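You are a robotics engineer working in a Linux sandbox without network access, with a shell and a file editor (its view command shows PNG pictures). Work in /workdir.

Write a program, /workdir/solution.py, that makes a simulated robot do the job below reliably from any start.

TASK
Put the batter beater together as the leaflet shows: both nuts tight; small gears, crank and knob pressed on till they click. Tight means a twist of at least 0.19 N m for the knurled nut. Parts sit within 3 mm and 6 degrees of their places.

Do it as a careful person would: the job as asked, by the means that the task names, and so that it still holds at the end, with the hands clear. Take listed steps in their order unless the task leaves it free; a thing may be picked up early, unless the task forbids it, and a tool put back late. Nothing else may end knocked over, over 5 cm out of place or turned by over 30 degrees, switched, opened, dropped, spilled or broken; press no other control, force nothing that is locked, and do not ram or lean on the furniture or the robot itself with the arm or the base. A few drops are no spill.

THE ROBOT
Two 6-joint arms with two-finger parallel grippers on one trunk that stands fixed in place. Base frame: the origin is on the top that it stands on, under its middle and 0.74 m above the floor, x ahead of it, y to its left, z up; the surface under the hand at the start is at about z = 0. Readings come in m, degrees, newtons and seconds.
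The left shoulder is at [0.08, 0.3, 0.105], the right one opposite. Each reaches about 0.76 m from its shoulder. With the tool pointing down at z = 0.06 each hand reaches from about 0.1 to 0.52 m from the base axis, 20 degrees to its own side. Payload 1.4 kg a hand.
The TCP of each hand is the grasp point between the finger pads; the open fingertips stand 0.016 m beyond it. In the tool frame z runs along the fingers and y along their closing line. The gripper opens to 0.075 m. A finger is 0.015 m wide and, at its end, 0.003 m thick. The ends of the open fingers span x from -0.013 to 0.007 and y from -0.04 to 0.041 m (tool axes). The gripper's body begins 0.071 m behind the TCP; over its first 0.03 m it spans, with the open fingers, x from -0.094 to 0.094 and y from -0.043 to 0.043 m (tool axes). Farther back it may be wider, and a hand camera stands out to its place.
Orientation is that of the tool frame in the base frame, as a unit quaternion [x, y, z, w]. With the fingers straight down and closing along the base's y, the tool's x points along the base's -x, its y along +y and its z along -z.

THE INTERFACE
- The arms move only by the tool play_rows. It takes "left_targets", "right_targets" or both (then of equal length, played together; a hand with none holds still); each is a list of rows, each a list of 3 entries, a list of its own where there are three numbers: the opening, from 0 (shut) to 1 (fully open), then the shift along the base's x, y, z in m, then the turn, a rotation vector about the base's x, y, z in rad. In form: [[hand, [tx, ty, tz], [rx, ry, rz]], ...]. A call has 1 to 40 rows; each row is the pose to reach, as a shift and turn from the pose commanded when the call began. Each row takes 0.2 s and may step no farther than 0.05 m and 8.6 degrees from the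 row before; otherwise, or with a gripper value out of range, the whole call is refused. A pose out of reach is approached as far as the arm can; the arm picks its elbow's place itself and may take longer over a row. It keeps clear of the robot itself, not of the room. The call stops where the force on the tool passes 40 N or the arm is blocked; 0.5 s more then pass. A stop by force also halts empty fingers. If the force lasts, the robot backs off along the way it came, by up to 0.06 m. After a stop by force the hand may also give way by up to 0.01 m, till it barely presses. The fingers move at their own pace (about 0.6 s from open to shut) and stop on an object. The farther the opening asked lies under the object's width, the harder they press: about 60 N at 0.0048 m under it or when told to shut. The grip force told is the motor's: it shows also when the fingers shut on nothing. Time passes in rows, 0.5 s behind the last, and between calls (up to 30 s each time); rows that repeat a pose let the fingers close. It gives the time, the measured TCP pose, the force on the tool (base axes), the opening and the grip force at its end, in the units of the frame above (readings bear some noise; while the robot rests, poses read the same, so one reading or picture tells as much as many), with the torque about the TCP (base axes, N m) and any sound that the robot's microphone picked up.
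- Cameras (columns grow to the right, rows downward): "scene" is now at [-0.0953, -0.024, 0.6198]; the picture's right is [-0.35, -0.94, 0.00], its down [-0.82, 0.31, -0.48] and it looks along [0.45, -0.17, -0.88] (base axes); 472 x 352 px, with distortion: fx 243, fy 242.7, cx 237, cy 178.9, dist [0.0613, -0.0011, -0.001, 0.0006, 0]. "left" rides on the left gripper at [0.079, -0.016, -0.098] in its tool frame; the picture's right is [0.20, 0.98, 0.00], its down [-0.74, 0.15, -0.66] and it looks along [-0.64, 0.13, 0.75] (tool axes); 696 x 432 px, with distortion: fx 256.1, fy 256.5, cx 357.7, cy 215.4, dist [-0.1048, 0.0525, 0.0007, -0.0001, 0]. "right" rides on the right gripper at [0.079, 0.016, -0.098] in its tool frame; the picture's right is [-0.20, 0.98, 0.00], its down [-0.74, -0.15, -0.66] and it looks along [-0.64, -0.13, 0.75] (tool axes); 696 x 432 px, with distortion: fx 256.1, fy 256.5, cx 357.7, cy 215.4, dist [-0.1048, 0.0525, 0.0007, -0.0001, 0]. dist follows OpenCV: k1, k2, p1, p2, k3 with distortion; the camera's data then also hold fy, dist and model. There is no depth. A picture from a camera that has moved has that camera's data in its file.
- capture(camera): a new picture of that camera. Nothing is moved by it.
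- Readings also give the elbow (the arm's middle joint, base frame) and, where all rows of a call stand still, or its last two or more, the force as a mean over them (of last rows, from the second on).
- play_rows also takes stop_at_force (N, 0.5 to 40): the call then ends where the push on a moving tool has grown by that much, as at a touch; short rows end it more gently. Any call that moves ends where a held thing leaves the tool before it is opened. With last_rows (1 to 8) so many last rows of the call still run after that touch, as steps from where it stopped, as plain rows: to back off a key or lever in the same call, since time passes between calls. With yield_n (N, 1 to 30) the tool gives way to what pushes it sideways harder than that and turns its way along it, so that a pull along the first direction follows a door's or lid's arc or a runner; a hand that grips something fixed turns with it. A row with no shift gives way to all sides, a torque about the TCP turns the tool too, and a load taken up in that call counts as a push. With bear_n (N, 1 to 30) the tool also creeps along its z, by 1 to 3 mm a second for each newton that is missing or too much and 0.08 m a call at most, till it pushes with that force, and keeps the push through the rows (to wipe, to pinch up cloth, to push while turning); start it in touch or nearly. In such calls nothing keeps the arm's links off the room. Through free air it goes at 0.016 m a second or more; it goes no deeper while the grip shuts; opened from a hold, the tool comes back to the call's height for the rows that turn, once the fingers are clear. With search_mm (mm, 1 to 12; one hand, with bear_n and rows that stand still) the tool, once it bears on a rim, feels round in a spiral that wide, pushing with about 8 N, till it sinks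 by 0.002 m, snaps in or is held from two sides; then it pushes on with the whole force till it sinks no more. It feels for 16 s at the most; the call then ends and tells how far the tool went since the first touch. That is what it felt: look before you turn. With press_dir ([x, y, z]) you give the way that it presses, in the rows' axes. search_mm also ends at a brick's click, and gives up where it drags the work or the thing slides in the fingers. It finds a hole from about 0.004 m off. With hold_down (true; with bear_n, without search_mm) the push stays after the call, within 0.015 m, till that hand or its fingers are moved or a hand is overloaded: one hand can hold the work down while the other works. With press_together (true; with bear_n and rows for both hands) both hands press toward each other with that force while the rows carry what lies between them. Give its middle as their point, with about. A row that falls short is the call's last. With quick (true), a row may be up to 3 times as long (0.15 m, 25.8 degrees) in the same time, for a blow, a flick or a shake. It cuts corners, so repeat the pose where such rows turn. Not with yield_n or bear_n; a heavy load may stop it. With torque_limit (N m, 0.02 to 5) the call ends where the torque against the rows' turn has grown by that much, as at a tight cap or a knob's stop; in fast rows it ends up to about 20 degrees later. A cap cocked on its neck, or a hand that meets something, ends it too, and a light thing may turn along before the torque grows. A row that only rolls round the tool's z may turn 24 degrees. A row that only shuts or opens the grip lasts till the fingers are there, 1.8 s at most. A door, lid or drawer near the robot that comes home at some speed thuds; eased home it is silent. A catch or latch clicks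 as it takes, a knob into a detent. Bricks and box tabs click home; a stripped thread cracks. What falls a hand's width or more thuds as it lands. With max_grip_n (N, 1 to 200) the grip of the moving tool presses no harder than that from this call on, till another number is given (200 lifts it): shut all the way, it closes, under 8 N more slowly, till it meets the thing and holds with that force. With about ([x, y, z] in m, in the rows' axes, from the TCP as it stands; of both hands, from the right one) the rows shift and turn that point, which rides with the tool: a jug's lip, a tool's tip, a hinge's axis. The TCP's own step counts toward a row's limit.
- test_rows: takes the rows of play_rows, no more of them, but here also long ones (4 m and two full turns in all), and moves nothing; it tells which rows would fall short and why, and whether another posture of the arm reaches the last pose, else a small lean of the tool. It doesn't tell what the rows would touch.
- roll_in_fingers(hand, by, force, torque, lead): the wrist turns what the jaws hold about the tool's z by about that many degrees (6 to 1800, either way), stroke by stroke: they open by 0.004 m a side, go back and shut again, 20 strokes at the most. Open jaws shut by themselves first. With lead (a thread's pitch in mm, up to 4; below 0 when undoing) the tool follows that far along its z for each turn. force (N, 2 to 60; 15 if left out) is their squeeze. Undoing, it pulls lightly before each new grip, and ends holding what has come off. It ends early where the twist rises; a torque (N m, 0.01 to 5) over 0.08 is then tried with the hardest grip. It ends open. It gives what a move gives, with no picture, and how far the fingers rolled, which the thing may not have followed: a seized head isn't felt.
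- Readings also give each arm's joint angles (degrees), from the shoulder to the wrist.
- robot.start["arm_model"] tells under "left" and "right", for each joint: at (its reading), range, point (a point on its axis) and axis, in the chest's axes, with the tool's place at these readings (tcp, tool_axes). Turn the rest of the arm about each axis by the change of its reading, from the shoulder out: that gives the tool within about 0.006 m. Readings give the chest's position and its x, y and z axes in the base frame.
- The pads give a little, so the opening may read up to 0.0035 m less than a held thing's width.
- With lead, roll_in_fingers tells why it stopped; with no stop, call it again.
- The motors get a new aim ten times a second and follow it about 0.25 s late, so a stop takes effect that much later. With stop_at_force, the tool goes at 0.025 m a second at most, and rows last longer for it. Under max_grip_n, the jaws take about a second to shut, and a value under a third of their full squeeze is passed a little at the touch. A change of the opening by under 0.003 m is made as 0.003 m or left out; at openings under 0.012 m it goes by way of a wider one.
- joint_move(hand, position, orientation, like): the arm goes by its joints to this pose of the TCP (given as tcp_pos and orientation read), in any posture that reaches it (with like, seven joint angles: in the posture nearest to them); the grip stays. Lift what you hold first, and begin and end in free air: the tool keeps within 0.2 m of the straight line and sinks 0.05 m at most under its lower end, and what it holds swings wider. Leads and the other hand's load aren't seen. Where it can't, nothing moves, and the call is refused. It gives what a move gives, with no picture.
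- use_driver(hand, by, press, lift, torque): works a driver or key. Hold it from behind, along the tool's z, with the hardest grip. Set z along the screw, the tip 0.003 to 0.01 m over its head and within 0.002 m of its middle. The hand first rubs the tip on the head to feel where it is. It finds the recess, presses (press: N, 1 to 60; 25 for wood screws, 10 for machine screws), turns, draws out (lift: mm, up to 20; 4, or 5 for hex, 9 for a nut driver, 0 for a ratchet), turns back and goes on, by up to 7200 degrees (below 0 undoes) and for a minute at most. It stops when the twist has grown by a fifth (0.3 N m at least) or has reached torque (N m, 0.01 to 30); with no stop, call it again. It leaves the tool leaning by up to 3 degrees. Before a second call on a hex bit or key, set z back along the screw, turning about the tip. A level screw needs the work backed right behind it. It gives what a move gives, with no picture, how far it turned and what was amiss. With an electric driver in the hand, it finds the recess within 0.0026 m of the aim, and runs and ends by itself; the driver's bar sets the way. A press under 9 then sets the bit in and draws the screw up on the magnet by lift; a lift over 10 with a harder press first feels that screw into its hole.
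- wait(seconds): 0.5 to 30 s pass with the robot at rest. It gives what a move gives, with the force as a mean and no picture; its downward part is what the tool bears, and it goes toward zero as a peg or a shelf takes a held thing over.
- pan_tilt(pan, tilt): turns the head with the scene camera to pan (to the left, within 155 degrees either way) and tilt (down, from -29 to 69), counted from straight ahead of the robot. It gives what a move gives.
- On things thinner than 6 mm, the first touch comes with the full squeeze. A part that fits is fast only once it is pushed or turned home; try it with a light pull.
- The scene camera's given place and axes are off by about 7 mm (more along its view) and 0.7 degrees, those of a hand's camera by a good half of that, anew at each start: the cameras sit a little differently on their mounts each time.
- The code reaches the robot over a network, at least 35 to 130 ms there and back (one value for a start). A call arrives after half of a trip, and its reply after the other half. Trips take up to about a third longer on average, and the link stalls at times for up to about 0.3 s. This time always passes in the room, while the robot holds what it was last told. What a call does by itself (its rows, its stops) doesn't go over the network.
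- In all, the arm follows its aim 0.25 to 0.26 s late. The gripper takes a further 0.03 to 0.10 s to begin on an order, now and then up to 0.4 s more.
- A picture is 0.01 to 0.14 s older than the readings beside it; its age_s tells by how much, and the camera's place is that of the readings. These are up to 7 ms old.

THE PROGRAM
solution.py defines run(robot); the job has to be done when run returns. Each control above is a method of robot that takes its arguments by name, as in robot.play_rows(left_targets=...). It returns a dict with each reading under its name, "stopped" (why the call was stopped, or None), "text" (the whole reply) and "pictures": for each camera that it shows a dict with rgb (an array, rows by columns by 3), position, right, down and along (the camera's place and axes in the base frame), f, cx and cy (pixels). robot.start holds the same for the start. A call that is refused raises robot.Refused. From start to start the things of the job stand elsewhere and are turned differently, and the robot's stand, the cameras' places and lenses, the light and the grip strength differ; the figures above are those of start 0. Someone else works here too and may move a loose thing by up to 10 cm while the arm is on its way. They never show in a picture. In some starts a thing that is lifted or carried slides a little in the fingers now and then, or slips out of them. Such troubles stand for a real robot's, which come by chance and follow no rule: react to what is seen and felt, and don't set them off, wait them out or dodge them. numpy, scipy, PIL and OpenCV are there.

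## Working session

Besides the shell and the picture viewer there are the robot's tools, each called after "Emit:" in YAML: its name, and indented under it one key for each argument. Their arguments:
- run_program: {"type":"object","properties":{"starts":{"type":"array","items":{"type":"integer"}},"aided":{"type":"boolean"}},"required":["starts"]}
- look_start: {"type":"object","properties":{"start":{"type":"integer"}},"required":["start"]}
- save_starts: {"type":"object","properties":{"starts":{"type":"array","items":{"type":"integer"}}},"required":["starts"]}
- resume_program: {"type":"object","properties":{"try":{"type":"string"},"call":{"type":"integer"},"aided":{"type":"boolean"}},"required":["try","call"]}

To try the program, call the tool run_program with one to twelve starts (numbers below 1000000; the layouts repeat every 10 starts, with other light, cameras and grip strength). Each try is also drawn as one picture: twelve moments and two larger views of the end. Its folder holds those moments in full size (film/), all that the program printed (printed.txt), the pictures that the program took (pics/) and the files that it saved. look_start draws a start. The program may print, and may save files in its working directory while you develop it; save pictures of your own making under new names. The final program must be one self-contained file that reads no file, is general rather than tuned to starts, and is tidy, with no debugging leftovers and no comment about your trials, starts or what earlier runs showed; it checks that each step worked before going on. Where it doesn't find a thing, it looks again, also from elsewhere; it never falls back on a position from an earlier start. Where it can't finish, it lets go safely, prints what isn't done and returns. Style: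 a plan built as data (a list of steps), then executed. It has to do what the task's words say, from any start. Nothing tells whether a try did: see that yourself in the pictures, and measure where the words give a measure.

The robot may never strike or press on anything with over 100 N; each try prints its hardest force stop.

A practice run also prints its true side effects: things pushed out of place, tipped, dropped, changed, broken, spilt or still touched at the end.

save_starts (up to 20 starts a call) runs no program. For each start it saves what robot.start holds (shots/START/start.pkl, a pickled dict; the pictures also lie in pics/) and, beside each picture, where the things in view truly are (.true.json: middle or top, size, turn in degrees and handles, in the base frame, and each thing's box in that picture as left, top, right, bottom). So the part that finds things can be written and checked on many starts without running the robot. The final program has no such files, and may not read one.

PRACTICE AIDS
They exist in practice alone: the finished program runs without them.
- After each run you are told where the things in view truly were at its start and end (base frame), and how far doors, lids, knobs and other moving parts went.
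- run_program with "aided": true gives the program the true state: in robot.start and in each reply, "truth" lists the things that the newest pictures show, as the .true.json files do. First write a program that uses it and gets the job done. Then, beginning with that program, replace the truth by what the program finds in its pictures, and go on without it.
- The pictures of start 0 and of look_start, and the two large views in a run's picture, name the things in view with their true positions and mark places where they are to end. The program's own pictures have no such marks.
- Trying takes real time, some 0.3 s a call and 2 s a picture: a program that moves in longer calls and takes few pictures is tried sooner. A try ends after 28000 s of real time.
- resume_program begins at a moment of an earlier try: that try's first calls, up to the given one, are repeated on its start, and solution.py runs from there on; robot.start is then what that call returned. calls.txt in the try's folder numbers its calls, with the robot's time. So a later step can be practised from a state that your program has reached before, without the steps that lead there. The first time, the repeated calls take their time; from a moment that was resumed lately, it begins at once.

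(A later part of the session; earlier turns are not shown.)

Emit:
run_program:
  starts: [10,11,12,13,14,15,16,17,18,19]
  aided: true

```text
start 10: the program ran to its end; ended at 1952 s after 879 calls; force stops 0; side effects: none; picture: runs/024_start10/film.png
truly, at the start (base frame, m): beater stand middle [0.264, -0.14, 0.082], turned -18.0 degrees; beating pot middle [0.246, 0.104, 0.043], turned -92.0 degrees; gear bridge middle [0.432, 0.105, 0.029], turned -90.0 degrees; drive gear middle [0.395, -0.526, 0.023], turned -6.0 degrees; gear cover middle [0.508, 0.105, 0.021], turned -90.0 degrees; wire beater middle [0.314, -0.292, 0.065], turned 141.0 degrees; spacer sleeve middle [0.175, -0.394, 0.011], turned -179.0 degrees; wire beater middle [0.491, -0.085, 0.057], turned 42.0 degrees; spacer sleeve middle [0.242, -0.447, 0.019], turned 54.0 degrees; crank arm middle [0.282, -0.569, 0.009], turned 34.0 degrees; crank knob middle [0.503, -0.505, 0.012], turned -98.0 degrees; small gear middle [0.36, 0.044, 0.009], turned 173.0 degrees; knurled nut middle [0.417, -0.375, 0.014], turned -174.0 degrees; small gear middle [0.189, -0.276, 0.009], turned 15.0 degrees; knurled nut middle [0.545, -0.412, 0.006], turned -141.0 degrees; short divider middle [0.288, -0.652, 0.051], turned 0.0 degrees
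truly, at the end (base frame, m): beater stand middle [0.264, -0.14, 0.082], turned -18.0 degrees; beating pot middle [0.264, -0.14, 0.059], turned -18.0 degrees; gear bridge middle [0.264, -0.14, 0.123], turned -18.0 degrees; drive gear middle [0.264, -0.14, 0.142], turned 36.0 degrees; gear cover middle [0.264, -0.139, 0.144], turned -17.0 degrees; wire beater middle [0.294, -0.15, 0.077], turned -172.0 degrees; crank arm middle [0.291, -0.146, 0.17], turned -13.0 degrees; crank knob middle [0.32, -0.153, 0.187], turned 29.0 degrees; knurled nut middle [0.176, -0.112, 0.154], turned -163.0 degrees; knurled nut middle [0.351, -0.168, 0.154], turned -147.0 degrees; short divider middle [0.288, -0.652, 0.051], turned 0.0 degrees; short divider middle [0.288, -0.694, 0.051], turned 0.0 degrees; beater parts board middle [0.373, -0.368, 0.018], turned -90.0 degrees; short divider middle [0.288, -0.736, 0.051], turned 0.0 degrees; divider rack middle [0.323, -0.715, 0.017], turned -90.0 degrees; long divider middle [0.373, -0.715, 0.051], turned -90.0 degrees
all done

start 11: the program did not end by itself; ended at 393 s after 182 calls; force stops 0; side effects: bb beater0 is still touched; picture: runs/024_start11/film.png
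truly, at the start (base frame, m): beater stand middle [0.319, -0.069, 0.082], turned -88.0 degrees; beating pot middle [0.271, 0.236, 0.043], turned -119.0 degrees; gear bridge middle [0.432, 0.155, 0.029], turned -90.0 degrees; drive gear middle [0.488, -0.143, 0.023], turned -82.0 degrees; gear cover middle [0.508, 0.155, 0.021], turned -90.0 degrees; wire beater middle [0.359, -0.479, 0.057], turned -35.0 degrees; spacer sleeve middle [0.496, -0.01, 0.011], turned -13.0 degrees; wire beater middle [0.49, -0.48, 0.057], turned -90.0 degrees; spacer sleeve middle [0.461, -0.022, 0.011], turned 178.0 degrees; crank arm middle [0.299, -0.283, 0.017], turned 18.0 degrees; crank knob middle [0.273, -0.392, 0.02], turned 3.0 degrees; small gear middle [0.193, -0.224, 0.009], turned 82.0 degrees; knurled nut middle [0.431, -0.487, 0.006], turned 161.0 degrees; small gear middle [0.154, -0.032, 0.009], turned -40.0 degrees; knurled nut middle [0.202, -0.364, 0.006], turned 43.0 degrees; short divider middle [0.288, -0.602, 0.051], turned 0.0 degrees
truly, at the end (base frame, m): beater stand middle [0.319, -0.069, 0.082], turned -88.0 degrees; beating pot middle [0.319, -0.069, 0.059], turned 92.0 degrees; gear bridge middle [0.432, 0.155, 0.029], turned -90.0 degrees; drive gear middle [0.488, -0.143, 0.023], turned -82.0 degrees; gear cover middle [0.508, 0.155, 0.021], turned -90.0 degrees; wire beater middle [0.319, -0.036, 0.143], turned 27.0 degrees; spacer sleeve middle [0.496, -0.01, 0.011], turned -13.0 degrees; wire beater middle [0.49, -0.48, 0.057], turned -90.0 degrees; spacer sleeve middle [0.461, -0.022, 0.011], turned 178.0 degrees; crank arm middle [0.299, -0.283, 0.017], turned 18.0 degrees; crank knob middle [0.273, -0.392, 0.02], turned 3.0 degrees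; small gear middle [0.193, -0.224, 0.009], turned 82.0 degrees; knurled nut middle [0.431, -0.487, 0.006], turned 161.0 degrees; small gear middle [0.154, -0.032, 0.009], turned -40.0 degrees; knurled nut middle [0.202, -0.364, 0.006], turned 43.0 degrees; plate rest middle [0.47, 0.155, 0.009], turned -90.0 degrees

start 12: the program ran to its end; ended at 1451 s after 613 calls; force stops 0; side effects: none; picture: runs/024_start12/film.png
truly, at the start (base frame, m): beater stand middle [0.309, -0.079, 0.082], turned -90.0 degrees; beating pot middle [0.246, 0.171, 0.043], turned -11.0 degrees; gear bridge middle [0.432, 0.105, 0.029], turned -90.0 degrees; drive gear middle [0.441, -0.222, 0.023], turned -166.0 degrees; gear cover middle [0.508, 0.105, 0.021], turned -90.0 degrees; wire beater middle [0.449, -0.139, 0.057], turned -89.0 degrees; spacer sleeve middle [0.293, -0.525, 0.011], turned 84.0 degrees; wire beater middle [0.457, -0.058, 0.057], turned -38.0 degrees; spacer sleeve middle [0.43, -0.474, 0.019], turned -136.0 degrees; crank arm middle [0.355, -0.443, 0.017], turned 124.0 degrees; crank knob middle [0.246, -0.444, 0.02], turned 147.0 degrees; small gear middle [0.387, -0.298, 0.017], turned 93.0 degrees; knurled nut middle [0.186, -0.017, 0.006], turned 168.0 degrees; small gear middle [0.538, -0.465, 0.009], turned 103.0 degrees; knurled nut middle [0.157, -0.315, 0.006], turned 172.0 degrees; short divider middle [0.288, -0.652, 0.051], turned 0.0 degrees
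truly, at the end (base frame, m): beater stand middle [0.309, -0.079, 0.082], turned -90.0 degrees; beating pot middle [0.309, -0.078, 0.059], turned -90.0 degrees; gear bridge middle [0.309, -0.079, 0.123], turned -90.0 degrees; drive gear middle [0.309, -0.079, 0.142], turned -121.0 degrees; gear cover middle [0.309, -0.079, 0.144], turned -90.0 degrees; wire beater middle [0.31, -0.111, 0.077], turned -94.0 degrees; wire beater middle [0.31, -0.046, 0.077], turned -39.0 degrees; crank arm middle [0.355, -0.443, 0.017], turned 124.0 degrees; crank knob middle [0.246, -0.444, 0.02], turned 147.0 degrees; knurled nut middle [0.309, -0.171, 0.154], turned 139.0 degrees; knurled nut middle [0.157, -0.315, 0.006], turned 172.0 degrees; short divider middle [0.288, -0.652, 0.051], turned 0.0 degrees; beater parts board middle [0.364, -0.378, 0.018], turned -92.0 degrees; short divider middle [0.288, -0.694, 0.051], turned 0.0 degrees; short divider middle [0.288, -0.736, 0.051], turned 0.0 degrees; divider rack middle [0.323, -0.715, 0.017], turned -90.0 degrees
failed second nut

start 13: the program ran to its end; ended at 2279 s after 1021 calls; force stops 0; side effects: none; picture: runs/024_start13/film.png
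truly, at the start (base frame, m): beater stand middle [0.214, 0.025, 0.082], turned 14.0 degrees; beating pot middle [0.263, 0.284, 0.043], turned 103.0 degrees; gear bridge middle [0.432, 0.205, 0.029], turned -90.0 degrees; drive gear middle [0.575, -0.344, 0.023], turned 75.0 degrees; gear cover middle [0.508, 0.205, 0.021], turned -90.0 degrees; wire beater middle [0.149, -0.119, 0.057], turned -126.0 degrees; spacer sleeve middle [0.409, 0.018, 0.011], turned 77.0 degrees; wire beater middle [0.319, -0.173, 0.065], turned -34.0 degrees; spacer sleeve middle [0.122, -0.256, 0.011], turned -73.0 degrees; crank arm middle [0.219, -0.437, 0.009], turned 29.0 degrees; crank knob middle [0.175, -0.249, 0.012], turned -72.0 degrees; small gear middle [0.428, -0.372, 0.017], turned 21.0 degrees; knurled nut middle [0.487, -0.051, 0.006], turned 0.0 degrees; small gear middle [0.366, -0.36, 0.017], turned 57.0 degrees; knurled nut middle [0.412, -0.329, 0.014], turned -76.0 degrees; beater parts board middle [0.373, -0.268, 0.018], turned -90.0 degrees
truly, at the end (base frame, m): beater stand middle [0.214, 0.025, 0.082], turned 14.0 degrees; beating pot middle [0.214, 0.026, 0.059], turned 14.0 degrees; gear bridge middle [0.214, 0.026, 0.123], turned -166.0 degrees; drive gear middle [0.575, -0.344, 0.023], turned 75.0 degrees; gear cover middle [0.508, 0.205, 0.021], turned -90.0 degrees; wire beater middle [0.246, 0.034, 0.077], turned -147.0 degrees; spacer sleeve middle [0.409, 0.018, 0.011], turned 77.0 degrees; spacer sleeve middle [0.122, -0.256, 0.011], turned -73.0 degrees; crank arm middle [0.219, -0.437, 0.009], turned 29.0 degrees; crank knob middle [0.175, -0.249, 0.012], turned -72.0 degrees; small gear middle [0.183, 0.018, 0.13], turned 110.0 degrees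; knurled nut middle [0.487, -0.051, 0.006], turned 0.0 degrees; small gear middle [0.269, 0.302, 0.01], turned -178.0 degrees; knurled nut middle [0.412, -0.329, 0.014], turned -76.0 degrees; short divider middle [0.288, -0.552, 0.051], turned 0.0 degrees; short divider middle [0.288, -0.594, 0.051], turned 0.0 degrees
failed second small gear

start 14: the program ran to its end; ended at 2951 s after 1382 calls; force stops 0; side effects: none; picture: runs/024_start14/film.png
truly, at the start (base frame, m): beater stand middle [0.199, 0.12, 0.082], turned 174.0 degrees; beating pot middle [0.26, 0.44, 0.043], turned -102.0 degrees; gear bridge middle [0.328, 0.252, 0.012], turned 177.0 degrees; drive gear middle [0.42, -0.234, 0.028], turned -175.0 degrees; gear cover middle [0.508, 0.355, 0.021], turned -90.0 degrees; wire beater middle [0.592, -0.194, 0.057], turned -84.0 degrees; spacer sleeve middle [0.129, -0.02, 0.011], turned 79.0 degrees; wire beater middle [0.487, 0.095, 0.057], turned -156.0 degrees; spacer sleeve middle [0.481, -0.209, 0.019], turned 131.0 degrees; crank arm middle [0.284, -0.166, 0.017], turned -60.0 degrees; crank knob middle [0.416, 0.022, 0.012], turned 115.0 degrees; small gear middle [0.17, -0.32, 0.009], turned 105.0 degrees; knurled nut middle [0.487, 0.026, 0.006], turned -28.0 degrees; small gear middle [0.502, -0.118, 0.017], turned 147.0 degrees; knurled nut middle [0.079, -0.035, 0.006], turned 53.0 degrees; plate rest middle [0.47, 0.355, 0.009], turned -90.0 degrees
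truly, at the end (base frame, m): beater stand middle [0.199, 0.12, 0.082], turned 174.0 degrees; beating pot middle [0.199, 0.12, 0.059], turned 174.0 degrees; gear bridge middle [0.199, 0.119, 0.123], turned 174.0 degrees; drive gear middle [0.423, -0.233, 0.028], turned 179.0 degrees; gear cover middle [0.508, 0.355, 0.021], turned -90.0 degrees; wire beater middle [0.167, 0.124, 0.077], turned -10.0 degrees; spacer sleeve middle [0.129, -0.02, 0.011], turned 79.0 degrees; wire beater middle [0.232, 0.117, 0.077], turned -175.0 degrees; spacer sleeve middle [0.49, -0.206, 0.019], turned 131.0 degrees; crank arm middle [0.293, -0.162, 0.017], turned -60.0 degrees; crank knob middle [0.416, 0.022, 0.012], turned 115.0 degrees; small gear middle [0.232, 0.117, 0.13], turned -42.0 degrees; knurled nut middle [0.487, 0.026, 0.006], turned -28.0 degrees; small gear middle [0.212, 0.085, 0.03], turned -170.0 degrees; knurled nut middle [0.079, -0.035, 0.006], turned 53.0 degrees; short divider middle [0.288, -0.486, 0.051], turned 0.0 degrees
failed second small gear

start 15: the program ran to its end; ended at 1572 s after 620 calls; force stops 0; side effects: none; picture: runs/024_start15/film.png
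truly, at the start (base frame, m): beater stand middle [0.216, -0.121, 0.082], turned -2.0 degrees; beating pot middle [0.261, 0.251, 0.043], turned -72.0 degrees; gear bridge middle [0.307, 0.04, 0.012], turned -11.0 degrees; drive gear middle [0.426, -0.222, 0.031], turned 80.0 degrees; gear cover middle [0.478, 0.176, 0.021], turned -86.0 degrees; wire beater middle [0.236, -0.463, 0.057], turned 85.0 degrees; spacer sleeve middle [0.236, -0.385, 0.019], turned -79.0 degrees; wire beater middle [0.621, -0.355, 0.015], turned 28.0 degrees; spacer sleeve middle [0.426, -0.159, 0.011], turned 132.0 degrees; crank arm middle [0.503, -0.052, 0.009], turned 50.0 degrees; crank knob middle [0.492, -0.238, 0.019], turned 40.0 degrees; small gear middle [0.374, -0.127, 0.009], turned 24.0 degrees; knurled nut middle [0.364, -0.227, 0.014], turned -72.0 degrees; small gear middle [0.509, -0.177, 0.009], turned 73.0 degrees; knurled nut middle [0.443, -0.421, 0.014], turned -60.0 degrees; beater parts board middle [0.373, -0.318, 0.018], turned -90.0 degrees
truly, at the end (base frame, m): beater stand middle [0.216, -0.121, 0.082], turned -1.0 degrees; beating pot middle [0.216, -0.12, 0.059], turned 179.0 degrees; gear bridge middle [0.307, 0.04, 0.012], turned -11.0 degrees; drive gear middle [0.426, -0.222, 0.031], turned 80.0 degrees; gear cover middle [0.478, 0.176, 0.021], turned -86.0 degrees; wire beater middle [0.183, -0.119, 0.077], turned -168.0 degrees; spacer sleeve middle [0.236, -0.385, 0.019], turned -79.0 degrees; wire beater middle [0.621, -0.353, 0.015], turned 26.0 degrees; crank arm middle [0.503, -0.052, 0.009], turned 50.0 degrees; crank knob middle [0.492, -0.238, 0.019], turned 40.0 degrees; knurled nut middle [0.364, -0.227, 0.014], turned -72.0 degrees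; small gear middle [0.509, -0.177, 0.009], turned 73.0 degrees; knurled nut middle [0.443, -0.421, 0.014], turned -60.0 degrees; short divider middle [0.288, -0.602, 0.051], turned 0.0 degrees; short divider middle [0.288, -0.644, 0.051], turned 0.0 degrees; short divider middle [0.288, -0.686, 0.051], turned 0.0 degrees
failed second beater

start 16: the program ran to its end; ended at 3589 s after 1686 calls; force stops 2, the hardest at 40 N; side effects: none; picture: runs/024_start16/film.png
truly, at the start (base frame, m): beater stand middle [0.268, -0.064, 0.082], turned 70.0 degrees; beating pot middle [0.253, 0.203, 0.043], turned -99.0 degrees; gear bridge middle [0.43, 0.157, 0.028], turned 90.0 degrees; drive gear middle [0.438, -0.18, 0.023], turned -29.0 degrees; gear cover middle [0.496, 0.081, 0.021], turned -94.0 degrees; wire beater middle [0.465, -0.577, 0.015], turned -169.0 degrees; spacer sleeve middle [0.256, -0.489, 0.008], turned 5.0 degrees; wire beater middle [0.399, -0.335, 0.065], turned 38.0 degrees; spacer sleeve middle [0.521, -0.155, 0.011], turned -165.0 degrees; crank arm middle [0.466, -0.107, 0.009], turned 163.0 degrees; crank knob middle [0.483, -0.444, 0.02], turned 5.0 degrees; small gear middle [0.38, -0.275, 0.017], turned 157.0 degrees; knurled nut middle [0.488, -0.382, 0.014], turned -179.0 degrees; knurled nut middle [0.274, -0.554, 0.006], turned -132.0 degrees; beater parts board middle [0.373, -0.368, 0.018], turned -90.0 degrees; plate rest middle [0.458, 0.083, 0.009], turned -94.0 degrees
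truly, at the end (base frame, m): beater stand middle [0.268, -0.064, 0.082], turned 70.0 degrees; beating pot middle [0.268, -0.064, 0.059], turned -110.0 degrees; gear bridge middle [0.268, -0.064, 0.123], turned 70.0 degrees; drive gear middle [0.268, -0.064, 0.142], turned 6.0 degrees; gear cover middle [0.267, -0.064, 0.144], turned -110.0 degrees; wire beater middle [0.257, -0.094, 0.077], turned -177.0 degrees; wire beater middle [0.279, -0.034, 0.077], turned 46.0 degrees; spacer sleeve middle [0.3, 0.023, 0.13], turned -157.0 degrees; crank arm middle [0.29, -0.048, 0.17], turned 36.0 degrees; crank knob middle [0.282, -0.027, 0.167], turned -78.0 degrees; small gear middle [0.257, -0.094, 0.13], turned -173.0 degrees; knurled nut middle [0.236, -0.15, 0.154], turned -156.0 degrees; small gear middle [0.278, -0.033, 0.13], turned 9.0 degrees; knurled nut middle [0.299, 0.023, 0.154], turned -39.0 degrees; short divider middle [0.288, -0.652, 0.051], turned 0.0 degrees; short divider middle [0.288, -0.694, 0.051], turned 0.0 degrees
failed knob

start 17: the program ran to its end; ended at 1877 s after 859 calls; force stops 1, the hardest at 40 N; side effects: none; picture: runs/024_start17/film.png
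truly, at the start (base frame, m): beater stand middle [0.324, 0.128, 0.082], turned -88.0 degrees; beating pot middle [0.279, 0.458, 0.043], turned -62.0 degrees; gear bridge middle [0.432, 0.355, 0.029], turned -90.0 degrees; drive gear middle [0.145, 0.042, 0.023], turned 47.0 degrees; gear cover middle [0.508, 0.355, 0.021], turned -90.0 degrees; wire beater middle [0.457, -0.03, 0.065], turned -117.0 degrees; spacer sleeve middle [0.469, -0.214, 0.019], turned -16.0 degrees; wire beater middle [0.301, -0.145, 0.065], turned 110.0 degrees; spacer sleeve middle [0.178, -0.24, 0.011], turned 51.0 degrees; crank arm middle [0.139, 0.127, 0.009], turned 154.0 degrees; crank knob middle [0.295, -0.229, 0.017], turned -118.0 degrees; small gear middle [0.219, 0.025, 0.009], turned -66.0 degrees; knurled nut middle [0.434, 0.216, 0.006], turned 7.0 degrees; small gear middle [0.414, -0.272, 0.009], turned -120.0 degrees; knurled nut middle [0.123, -0.117, 0.006], turned -168.0 degrees; plate rest middle [0.47, 0.355, 0.009], turned -90.0 degrees
truly, at the end (base frame, m): beater stand middle [0.324, 0.128, 0.082], turned -88.0 degrees; beating pot middle [0.323, 0.128, 0.059], turned -88.0 degrees; gear bridge middle [0.324, 0.128, 0.123], turned 92.0 degrees; drive gear middle [0.324, 0.128, 0.142], turned 78.0 degrees; gear cover middle [0.323, 0.128, 0.144], turned 92.0 degrees; wire beater middle [0.324, 0.095, 0.077], turned -122.0 degrees; wire beater middle [0.322, 0.16, 0.077], turned 139.0 degrees; crank arm middle [0.318, 0.155, 0.17], turned 102.0 degrees; crank knob middle [0.312, 0.184, 0.187], turned -154.0 degrees; knurled nut middle [0.326, 0.036, 0.154], turned -1.0 degrees; knurled nut middle [0.321, 0.22, 0.154], turned -121.0 degrees; short divider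 middle [0.288, -0.444, 0.051], turned 0.0 degrees; short divider middle [0.288, -0.486, 0.051], turned 0.0 degrees; short divider middle [0.288, -0.402, 0.051], turned 0.0 degrees; short divider middle [0.288, -0.528, 0.051], turned 0.0 degrees; divider rack middle [0.323, -0.465, 0.017], turned -90.0 degrees
all done

start 18: the program ran to its end; ended at 1671 s after 765 calls; force stops 0; side effects: none; picture: runs/024_start18/film.png
truly, at the start (base frame, m): beater stand middle [0.318, 0.24, 0.082], turned -90.0 degrees; beating pot middle [0.218, 0.493, 0.043], turned 148.0 degrees; gear bridge middle [0.432, 0.455, 0.029], turned -90.0 degrees; drive gear middle [0.15, 0.033, 0.023], turned -37.0 degrees; gear cover middle [0.508, 0.455, 0.021], turned -90.0 degrees; wire beater middle [0.457, 0.275, 0.057], turned 69.0 degrees; spacer sleeve middle [0.214, 0.259, 0.011], turned 162.0 degrees; wire beater middle [0.459, 0.166, 0.057], turned 8.0 degrees; spacer sleeve middle [0.205, 0.321, 0.011], turned -13.0 degrees; crank arm middle [0.187, -0.175, 0.009], turned 76.0 degrees; crank knob middle [0.36, 0.108, 0.012], turned 73.0 degrees; small gear middle [0.474, -0.178, 0.009], turned -46.0 degrees; knurled nut middle [0.3, 0.002, 0.014], turned -39.0 degrees; small gear middle [0.297, -0.199, 0.009], turned -94.0 degrees; knurled nut middle [0.615, -0.079, 0.006], turned -55.0 degrees; long divider middle [0.373, -0.365, 0.051], turned -90.0 degrees
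truly, at the end (base frame, m): beater stand middle [0.318, 0.24, 0.082], turned -90.0 degrees; beating pot middle [0.318, 0.24, 0.059], turned 90.0 degrees; gear bridge middle [0.317, 0.24, 0.123], turned 90.0 degrees; drive gear middle [0.15, 0.033, 0.023], turned -37.0 degrees; gear cover middle [0.508, 0.455, 0.021], turned -90.0 degrees; wire beater middle [0.318, 0.208, 0.077], turned 21.0 degrees; spacer sleeve middle [0.214, 0.259, 0.011], turned 162.0 degrees; wire beater middle [0.318, 0.272, 0.077], turned 35.0 degrees; spacer sleeve middle [0.205, 0.321, 0.011], turned -13.0 degrees; crank arm middle [0.187, -0.175, 0.009], turned 76.0 degrees; crank knob middle [0.36, 0.108, 0.012], turned 73.0 degrees; small gear middle [0.302, 0.185, 0.127], turned 2.0 degrees; knurled nut middle [0.3, 0.002, 0.014], turned -39.0 degrees; small gear middle [0.318, 0.272, 0.13], turned -34.0 degrees; knurled nut middle [0.615, -0.079, 0.006], turned -55.0 degrees; short divider middle [0.288, -0.428, 0.051], turned 0.0 degrees
failed second small gear

start 19: the program ran to its end; ended at 3151 s after 1393 calls; force stops 0; side effects: none; picture: runs/024_start19/film.png
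truly, at the start (base frame, m): beater stand middle [0.322, 0.138, 0.082], turned -93.0 degrees; beating pot middle [0.247, 0.387, 0.043], turned 19.0 degrees; gear bridge middle [0.432, 0.355, 0.029], turned -90.0 degrees; drive gear middle [0.146, 0.117, 0.023], turned 90.0 degrees; gear cover middle [0.508, 0.355, 0.021], turned -90.0 degrees; wire beater middle [0.099, 0.045, 0.057], turned -109.0 degrees; spacer sleeve middle [0.439, 0.076, 0.011], turned 23.0 degrees; wire beater middle [0.24, -0.16, 0.065], turned -12.0 degrees; spacer sleeve middle [0.34, -0.166, 0.019], turned 63.0 degrees; crank arm middle [0.143, -0.112, 0.009], turned 150.0 degrees; crank knob middle [0.503, -0.126, 0.02], turned 27.0 degrees; small gear middle [0.484, 0.137, 0.009], turned -18.0 degrees; knurled nut middle [0.399, -0.22, 0.014], turned -78.0 degrees; small gear middle [0.411, -0.159, 0.017], turned -80.0 degrees; knurled nut middle [0.207, 0.096, 0.006], turned 0.0 degrees; plate rest middle [0.47, 0.355, 0.009], turned -90.0 degrees
truly, at the end (base frame, m): beater stand middle [0.322, 0.138, 0.082], turned -93.0 degrees; beating pot middle [0.322, 0.138, 0.059], turned -93.0 degrees; gear bridge middle [0.322, 0.138, 0.123], turned 87.0 degrees; drive gear middle [0.322, 0.138, 0.142], turned 91.0 degrees; gear cover middle [0.322, 0.138, 0.144], turned 87.0 degrees; wire beater middle [0.32, 0.105, 0.077], turned -52.0 degrees; wire beater middle [0.323, 0.171, 0.077], turned 43.0 degrees; crank arm middle [0.157, -0.107, 0.009], turned 148.0 degrees; crank knob middle [0.509, -0.122, 0.02], turned 27.0 degrees; knurled nut middle [0.326, 0.23, 0.154], turned 15.0 degrees; knurled nut middle [0.317, 0.046, 0.154], turned 3.0 degrees; short divider middle [0.288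, -0.444, 0.051], turned 0.0 degrees; short divider middle [0.288, -0.486, 0.051], turned 0.0 degrees; short divider middle [0.288, -0.402, 0.051], turned 0.0 degrees; short divider middle [0.288, -0.528, 0.051], turned 0.0 degrees; divider rack middle [0.323, -0.465, 0.017], turned -90.0 degrees
failed crank
```

```bash
cd /workdir; for d in runs/024_*; do echo "== $d $(tail -1 $d/log.txt | cut -c1-60)"; grep -h "PRINT\|LOOK\|lacks\|Error\|stopped" $d/log.txt | grep -v "torque grew" | sed 's/ t[0-9]* r[0-9]*\]/]/; s/  */ /g' | cut -c1-170; done
```

```text
== runs/024_start10 [875 t1940 r4446] SAVED knob
[58] lacks []
[248] PRINT first small gear: the first small gear does not click <fasten>press
[735] PRINT second nut: the second nut is not down on its seat <
[742] PRINT second nut: the left arm fell short <retake>take>go>move>play>play
== runs/024_start11 [180 t385 r921]   glance beater 1.28 moved [-0.1  0.   0.5] 
[58] lacks []
[62] PRINT pot: the pot is not where it was <fetch>take
[62] LOOK FOR ['pot'] ([array([0.27, 0.23, 0.05])],)
[126] LOOKED 64 calls; lacks [] [('pot', [239.1, 278.5, 46.7], np.float64(1.0))]
== runs/024_start12 [613 t1450 r3333] SAVED 
[58] lacks []
[582] PRINT second nut: the left arm fell short <fetch>take>go>move>play>play
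[586] PRINT second nut: the left arm finds no way <fetch>take>go
[591] PRINT second nut: the left arm fell short <fetch>take>line>move>play>play
[597] PRINT second nut: the right arm finds no way <fetch>take>go
[601] PRINT second nut: the right arm finds no way <fetch>take>go
[607] PRINT second nut: the left arm fell short <fetch>take>poise>play>play
[613] PRINT second nut: the right arm finds no way <fetch>take>go
== runs/024_start13 [1021 t2279 r4268] SAVED 
[58] lacks []
[116] PRINT first beater: the left arm finds no way <thread>watch>go
[309] PRINT second small gear: the second small gear does not click <fasten>press
[322] PRINT second small gear: the small gear is not where it was <is_home
[322] LOOK FOR ['small gear'] ([array([0.24, 0.03, 0.13])],)
[384] LOOKED 62 calls; lacks ['small gear'] []
[384] LOOK FOR ['small gear'] ([array([0.24, 0.03, 0.13])],)
[443] LOOKED 59 calls; lacks ['small gear'] []
[443] LOOK FOR ['small gear'] ([array([0.24, 0.03, 0.13])],)
[503] LOOKED 60 calls; lacks ['small gear'] []
[503] PRINT second small gear: no small gear was found <find_things
[503] LOOK FOR ['small gear'] ([],)
[543] LOOKED 40 calls; lacks ['small gear'] []
[543] LOOK FOR ['small gear'] ([],)
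[585] LOOKED 42 calls; lacks [] [('small gear', [684.9, -172.5, 16.0], np.float64(0.96))]
[585] PRINT second small gear: the small gear is not where it was <fetch
[585] LOOK FOR ['small gear'] ([array([ 0.68, -0.17, 0.02])],)
[647] LOOKED 62 calls; lacks ['small gear'] []
[647] LOOK FOR ['small gear'] ([array([ 0.68, -0.17, 0.02])],)
[712] LOOKED 65 calls; lacks ['small gear'] []
[712] LOOK FOR ['small gear'] ([array([ 0.68, -0.17, 0.02])],)
[774] LOOKED 62 calls; lacks ['small gear'] []
[774] PRINT second small gear: no small gear was found <find_things
[774] LOOK FOR ['small gear'] ([],)
[814] LOOKED 40 calls; lacks ['small gear'] []
[814] LOOK FOR ['small gear'] ([],)
[856] LOOKED 42 calls; lacks ['small gear'] []
[856] LOOK FOR ['small gear'] ([],)
[896] LOOKED 40 calls; lacks ['small gear'] []
[896] PRINT second small gear: no small gear was found <find_things
[896] LOOK FOR ['small gear'] ([],)
[939] LOOKED 43 calls; lacks ['small gear'] []
[939] LOOK FOR ['small gear'] ([],)
[981] LOOKED 42 calls; lacks ['small gear'] []
[981] LOOK FOR ['small gear'] ([],)
[1021] LOOKED 40 calls; lacks ['small gear'] []
[1021] PRINT second small gear: no small gear was found <find_things
== runs/024_start14 [1382 t2951 r5237] SAVED 
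[58] lacks []
[262] PRINT first small gear: the first small gear does not go onto its pins <thread
[276] PRINT first small gear: the small gear is not where it was <fetch>take
[276] LOOK FOR ['small gear'] ([array([ 0.51, -0.1 , 0.02])],)
[339] LOOKED 63 calls; lacks [] [('small gear', [660.7, 371.3, 16.9], np.float64(-0.29)), ('small gear', [536.9, -88.0, 12.8], np.float64(0.9))]
[375] TEXT play_rows stops so far: 1 / stopped in row 4 (right hand): the arm was blocked; the commanded pose is now the measured one
[375] PRINT first small gear: the right arm was stopped: stopped in row 4 (right hand): the arm was blocked; the commanded pose is now the measured one <fasten>press>push
[388] PRINT first small gear: the small gear is not where it was <is_home
[388] LOOK FOR ['small gear'] ([array([0.22, 0.13, 0.14])],)
[452] LOOKED 64 calls; lacks [] [('small gear', [660.7, 371.3, 16.9], np.float64(-0.29)), ('small gear', [181.0, -314.9, 6.3], np.float64(0.99))]
[464] PRINT first small gear: the small gear is not where it was <fetch>take
[464] LOOK FOR ['small gear'] ([array([ 0.18, -0.32, 0.01])],)
[527] LOOKED 63 calls; lacks [] [('small gear', [660.7, 371.3, 16.9], np.float64(-0.29)), ('small gear', [187.2, -318.1, 8.4], np.float64(1.0))]
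[604] PRINT second small gear: the small gear is not where it was <fetch
[604] LOOK FOR ['small gear'] ([array([0.66, 0.37, 0.02])],)
[659] LOOKED 55 calls; lacks ['small gear'] []
[659] LOOK FOR ['small gear'] ([array([0.66, 0.37, 0.02])],)
[708] LOOKED 49 calls; lacks ['small gear'] []
[708] LOOK FOR ['small gear'] ([array([0.66, 0.37, 0.02])],)
[760] LOOKED 52 calls; lacks ['small gear'] []
[760] PRINT second small gear: no small gear was found <find_things
[760] LOOK FOR ['small gear'] ([],)
[801] LOOKED 41 calls; lacks ['small gear'] []
[801] LOOK FOR ['small gear'] ([],)
[843] LOOKED 42 calls; lacks ['small gear'] []
[843] LOOK FOR ['small gear'] ([],)
[887] LOOKED 44 calls; lacks ['small gear'] []
[887] PRINT second small gear: no small gear was found <find_things
[887] LOOK FOR ['small gear'] ([],)
[928] LOOKED 41 calls; lacks ['small gear'] []
[928] LOOK FOR ['small gear'] ([],)
[969] LOOKED 41 calls; lacks ['small gear'] []
[969] LOOK FOR ['small gear'] ([],)
[1011] LOOKED 42 calls; lacks ['small gear'] []
[1011] PRINT second small gear: no small gear was found <find_things
[1011] LOOK FOR ['small gear'] ([],)
[1053] LOOKED 42 calls; lacks ['small gear'] []
[1053] LOOK FOR ['small gear'] ([],)
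[1094] LOOKED 41 calls; lacks ['small gear'] []
[1094] LOOK FOR ['small gear'] ([],)
[1137] LOOKED 43 calls; lacks ['small gear'] []
[1137] PRINT second small gear: no small gear was found <find_things
[1137] LOOK FOR ['small gear'] ([],)
[1178] LOOKED 41 calls; lacks ['small gear'] []
[1178] LOOK FOR ['small gear'] ([],)
[1218] LOOKED 40 calls; lacks ['small gear'] []
[1218] LOOK FOR ['small gear'] ([],)
[1259] LOOKED 41 calls; lacks ['small gear'] []
[1259] PRINT second small gear: no small gear was found <find_things
[1259] LOOK FOR ['small gear'] ([],)
[1299] LOOKED 40 calls; lacks ['small gear'] []
[1299] LOOK FOR ['small gear'] ([],)
[1342] LOOKED 43 calls; lacks ['small gear'] []
[1342] LOOK FOR ['small gear'] ([],)
[1382] LOOKED 40 calls; lacks ['small gear'] []
[1382] PRINT second small gear: no small gear was found <find_things
== runs/024_start15 [618 t1568 r2969] SAVED 
[58] lacks []
[145] PRINT second beater: the beater is not where it was <fetch>take
[145] LOOK FOR ['beater'] ([array([ 0.63, -0.36, 0.01])],)
[199] LOOKED 54 calls; lacks [] [('beater', [625.1, -361.0, 16.3], np.float64(-0.23))]
[209] PRINT second beater: the beater is not where it was <fetch>take
[209] LOOK FOR ['beater'] ([array([ 0.63, -0.36, 0.02])],)
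[263] LOOKED 54 calls; lacks [] [('beater', [624.2, -360.8, 16.4], np.float64(-0.22))]
[275] PRINT second beater: the beater is not where it was <fetch>take
[275] LOOK FOR ['beater'] ([array([ 0.63, -0.36, 0.02])],)
[330] LOOKED 55 calls; lacks [] [('beater', [556.5, -178.8, 12.5], np.float64(-0.1))]
[342] PRINT second beater: the beater is not where it was <fetch>take
[342] LOOK FOR ['beater'] ([array([ 0.55, -0.18, 0.01])],)
[406] LOOKED 64 calls; lacks ['beater'] []
[406] LOOK FOR ['beater'] ([array([ 0.55, -0.18, 0.01])],)
[468] LOOKED 62 calls; lacks [] [('beater', [237.6, -291.7, 18.1], np.float64(0.01))]
[480] PRINT second beater: the beater is not where it was <fetch>take
[480] LOOK FOR ['beater'] ([array([ 0.24, -0.29, 0.02])],)
[543] LOOKED 63 calls; lacks [] [('beater', [627.6, -361.0, 15.6], np.float64(-0.25))]
[554] PRINT second beater: the beater is not where it was <fetch>take
[554] LOOK FOR ['beater'] ([array([ 0.63, -0.36, 0.02])],)
[605] LOOKED 51 calls; lacks [] [('beater', [624.7, -357.7, 16.7], np.float64(-0.25))]
[618] PRINT second beater: the beater is not where it was <fetch>take
== runs/024_start16 [1686 t3588 r6225] SAVED 
[58] lacks []
[160] TEXT play_rows stops so far: 1, the hardest at 40 N / stopped in row 1 (left hand): the force on the tool passed its limit at 40 N (the readings are from after the 
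[160] PRINT second beater: the left arm was stopped: stopped in row 1 (left hand): the force on the tool passed its limit at 40 N (the readings are from after the stop); 
[258] PRINT first small gear: the left arm fell short <thread>watch>go>move>play>play
[693] PRINT second nut: the left arm fell short <fasten>screw>park>go>move>play>play
[895] TEXT play_rows stops so far: 2, the hardest at 40 N / stopped in row 4 (left hand): the force on the tool passed its limit at 40 N (the readings are from after the 
[895] PRINT crank: the left arm was stopped: stopped in row 4 (left hand): the force on the tool passed its limit at 40 N (the readings are from after the stop); the comm
[916] PRINT crank: the crank is not where it was <retake>take
[989] PRINT knob: the knob does not click <fasten>press
[1002] PRINT knob: the knob is not where it was <is_home
[1002] LOOK FOR ['knob'] ([array([ 0.28, -0.03, 0.17])],)
[1068] LOOKED 66 calls; lacks ['knob'] []
[1068] LOOK FOR ['knob'] ([array([ 0.28, -0.03, 0.17])],)
[1127] LOOKED 59 calls; lacks ['knob'] []
[1127] LOOK FOR ['knob'] ([array([ 0.28, -0.03, 0.17])],)
[1187] LOOKED 60 calls; lacks ['knob'] []
[1187] PRINT knob: no knob was found <find_things
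[1187] LOOK FOR ['knob'] ([],)
[1228] LOOKED 41 calls; lacks ['knob'] []
[1228] LOOK FOR ['knob'] ([],)
[1271] LOOKED 43 calls; lacks ['knob'] []
[1271] LOOK FOR ['knob'] ([],)
[1312] LOOKED 41 calls; lacks ['knob'] []
[1312] PRINT knob: no knob was found <find_things
[1312] LOOK FOR ['knob'] ([],)
[1355] LOOKED 43 calls; lacks ['knob'] []
[1355] LOOK FOR ['knob'] ([],)
[1396] LOOKED 41 calls; lacks ['knob'] []
[1396] LOOK FOR ['knob'] ([],)
[1437] LOOKED 41 calls; lacks ['knob'] []
[1437] PRINT knob: no knob was found <find_things
[1437] LOOK FOR ['knob'] ([],)
[1477] LOOKED 40 calls; lacks ['knob'] []
[1477] LOOK FOR ['knob'] ([],)
[1520] LOOKED 43 calls; lacks ['knob'] []
[1520] LOOK FOR ['knob'] ([],)
[1560] LOOKED 40 calls; lacks ['knob'] []
[1560] PRINT knob: no knob was found <find_things
[1560] LOOK FOR ['knob'] ([],)
[1602] LOOKED 42 calls; lacks ['knob'] []
[1602] LOOK FOR ['knob'] ([],)
[1646] LOOKED 44 calls; lacks ['knob'] []
[1646] LOOK FOR ['knob'] ([],)
[1686] LOOKED 40 calls; lacks ['knob'] []
[1686] PRINT knob: no knob was found <find_things
== runs/024_start17 [855 t1865 r4334] SAVED knob
[58] lacks []
[765] TEXT play_rows stops so far: 1, the hardest at 40 N / stopped in row 1 (left hand): the force on the tool passed its limit at 40 N (the readings are from after the 
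[765] PRINT crank: the left arm was stopped: stopped in row 1 (left hand): the force on the tool passed its limit at 40 N (the readings are from after the stop); the comm
[824] TEXT play_rows stops so far: 2, the hardest at 40 N / stopped in row 4 (right hand): the arm was blocked; the commanded pose is now the measured one
[824] PRINT knob: the right arm was stopped: stopped in row 4 (right hand): the arm was blocked; the commanded pose is now the measured one <fasten>press>push>play>play
== runs/024_start18 [765 t1671 r3168] SAVED 
[58] lacks []
[289] TEXT play_rows stops so far: 1 / stopped in row 4 (right hand): the arm was blocked; the commanded pose is now the measured one
[289] PRINT second small gear: the right arm was stopped: stopped in row 4 (right hand): the arm was blocked; the commanded pose is now the measured one <fasten>press>pus
[304] PRINT second small gear: the small gear is not where it was <retake>take
[314] PRINT second small gear: the small gear is not where it was <retake>take
[325] PRINT second small gear: the small gear is not where it was <is_home
[325] LOOK FOR ['small gear'] ([array([0.33, 0.2 , 0.13])],)
[394] LOOKED 69 calls; lacks ['small gear'] []
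[394] LOOK FOR ['small gear'] ([array([0.33, 0.2 , 0.13])],)
[453] LOOKED 59 calls; lacks ['small gear'] []
[453] LOOK FOR ['small gear'] ([array([0.33, 0.2 , 0.13])],)
[513] LOOKED 60 calls; lacks ['small gear'] []
[513] PRINT second small gear: no small gear was found <find_things
[513] LOOK FOR ['small gear'] ([],)
[554] LOOKED 41 calls; lacks ['small gear'] []
[554] LOOK FOR ['small gear'] ([],)
[595] LOOKED 41 calls; lacks ['small gear'] []
[595] LOOK FOR ['small gear'] ([],)
[635] LOOKED 40 calls; lacks ['small gear'] []
[635] PRINT second small gear: no small gear was found <find_things
[635] LOOK FOR ['small gear'] ([],)
[677] LOOKED 42 calls; lacks ['small gear'] []
[677] LOOK FOR ['small gear'] ([],)
[722] LOOKED 45 calls; lacks ['small gear'] []
[722] LOOK FOR ['small gear'] ([],)
[765] LOOKED 43 calls; lacks ['small gear'] []
[765] PRINT second small gear: no small gear was found <find_things
== runs/024_start19 [1388 t3140 r5900]   push [-0. -0. -2.] () moved [ 2.9  2.8 
[58] lacks []
[205] PRINT first small gear: the small gear is not where it was <fetch>take
[205] LOOK FOR ['small gear'] ([array([0.48, 0.15, 0.01])],)
[267] LOOKED 62 calls; lacks [] [('small gear', [418.0, -152.8, 16.9], np.float64(1.0)), ('small gear', [517.8, 104.2, 9.5], np.float64(1.0))]
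[318] PRINT first small gear: the first small gear does not go onto its pins <thread
[385] PRINT second small gear: the small gear is not where it was <fetch>take
[385] LOOK FOR ['small gear'] ([array([ 0.42, -0.15, 0.02])],)
[447] LOOKED 62 calls; lacks [] [('small gear', [436.1, -168.7, 18.5], np.float64(1.0))]
[462] PRINT second small gear: the small gear is not where it was <fetch>take
[462] LOOK FOR ['small gear'] ([array([ 0.44, -0.17, 0.02])],)
[528] LOOKED 66 calls; lacks [] [('small gear', [442.5, -164.2, 19.2], np.float64(1.0))]
[592] TEXT play_rows stops so far: 1 / stopped in row 4 (right hand): the arm was blocked; the commanded pose is now the measured one
[592] PRINT second small gear: the right arm was stopped: stopped in row 4 (right hand): the arm was blocked; the commanded pose is now the measured one <fasten>press>pus
[937] PRINT first nut: the first nut is not down on its seat <
[1142] PRINT crank: the crank is not where it was <fetch
[1142] LOOK FOR ['crank'] ([array([ 0.15, -0.11, 0.01])],)
[1166] PRINT crank: the left arm fell short <find_things>look_for>go>move>play>play
[1166] LOOK FOR ['crank'] ([array([ 0.15, -0.11, 0.01])],)
[1226] PRINT crank: the right arm fell short <find_things>look_for>go>move>play>play
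[1226] LOOK FOR ['crank'] ([array([ 0.15, -0.11, 0.01])],)
[1289] LOOKED 63 calls; lacks [] [('crank', [151.5, -111.1, 9.9], np.float64(-0.01))]
[1307] PRINT crank: the left arm finds no way <fetch>put_down>go
[1332] PRINT crank: the left arm finds no way <fetch>put_down>go
[1357] PRINT crank: the left arm finds no way <fetch>put_down>go
[1382] PRINT crank: the left arm finds no way <fetch>put_down>go
```

```bash
cd /workdir; ls; wc -l src/*
```

```text
__pycache__
dev
pics
runs
shots
solution.py
src
start0
v
    93 src/a_geometry.py
   230 src/b1_solids.py
    77 src/b2_shapes.py
   144 src/c_kinematics.py
   254 src/d_vision.py
   139 src/e_calibration.py
   217 src/f_robot.py
   181 src/g_room.py
   223 src/h_finding.py
   212 src/i_planning.py
    82 src/j_looking.py
   467 src/k_job.py
    45 src/l_plan.py
  2364 total
```

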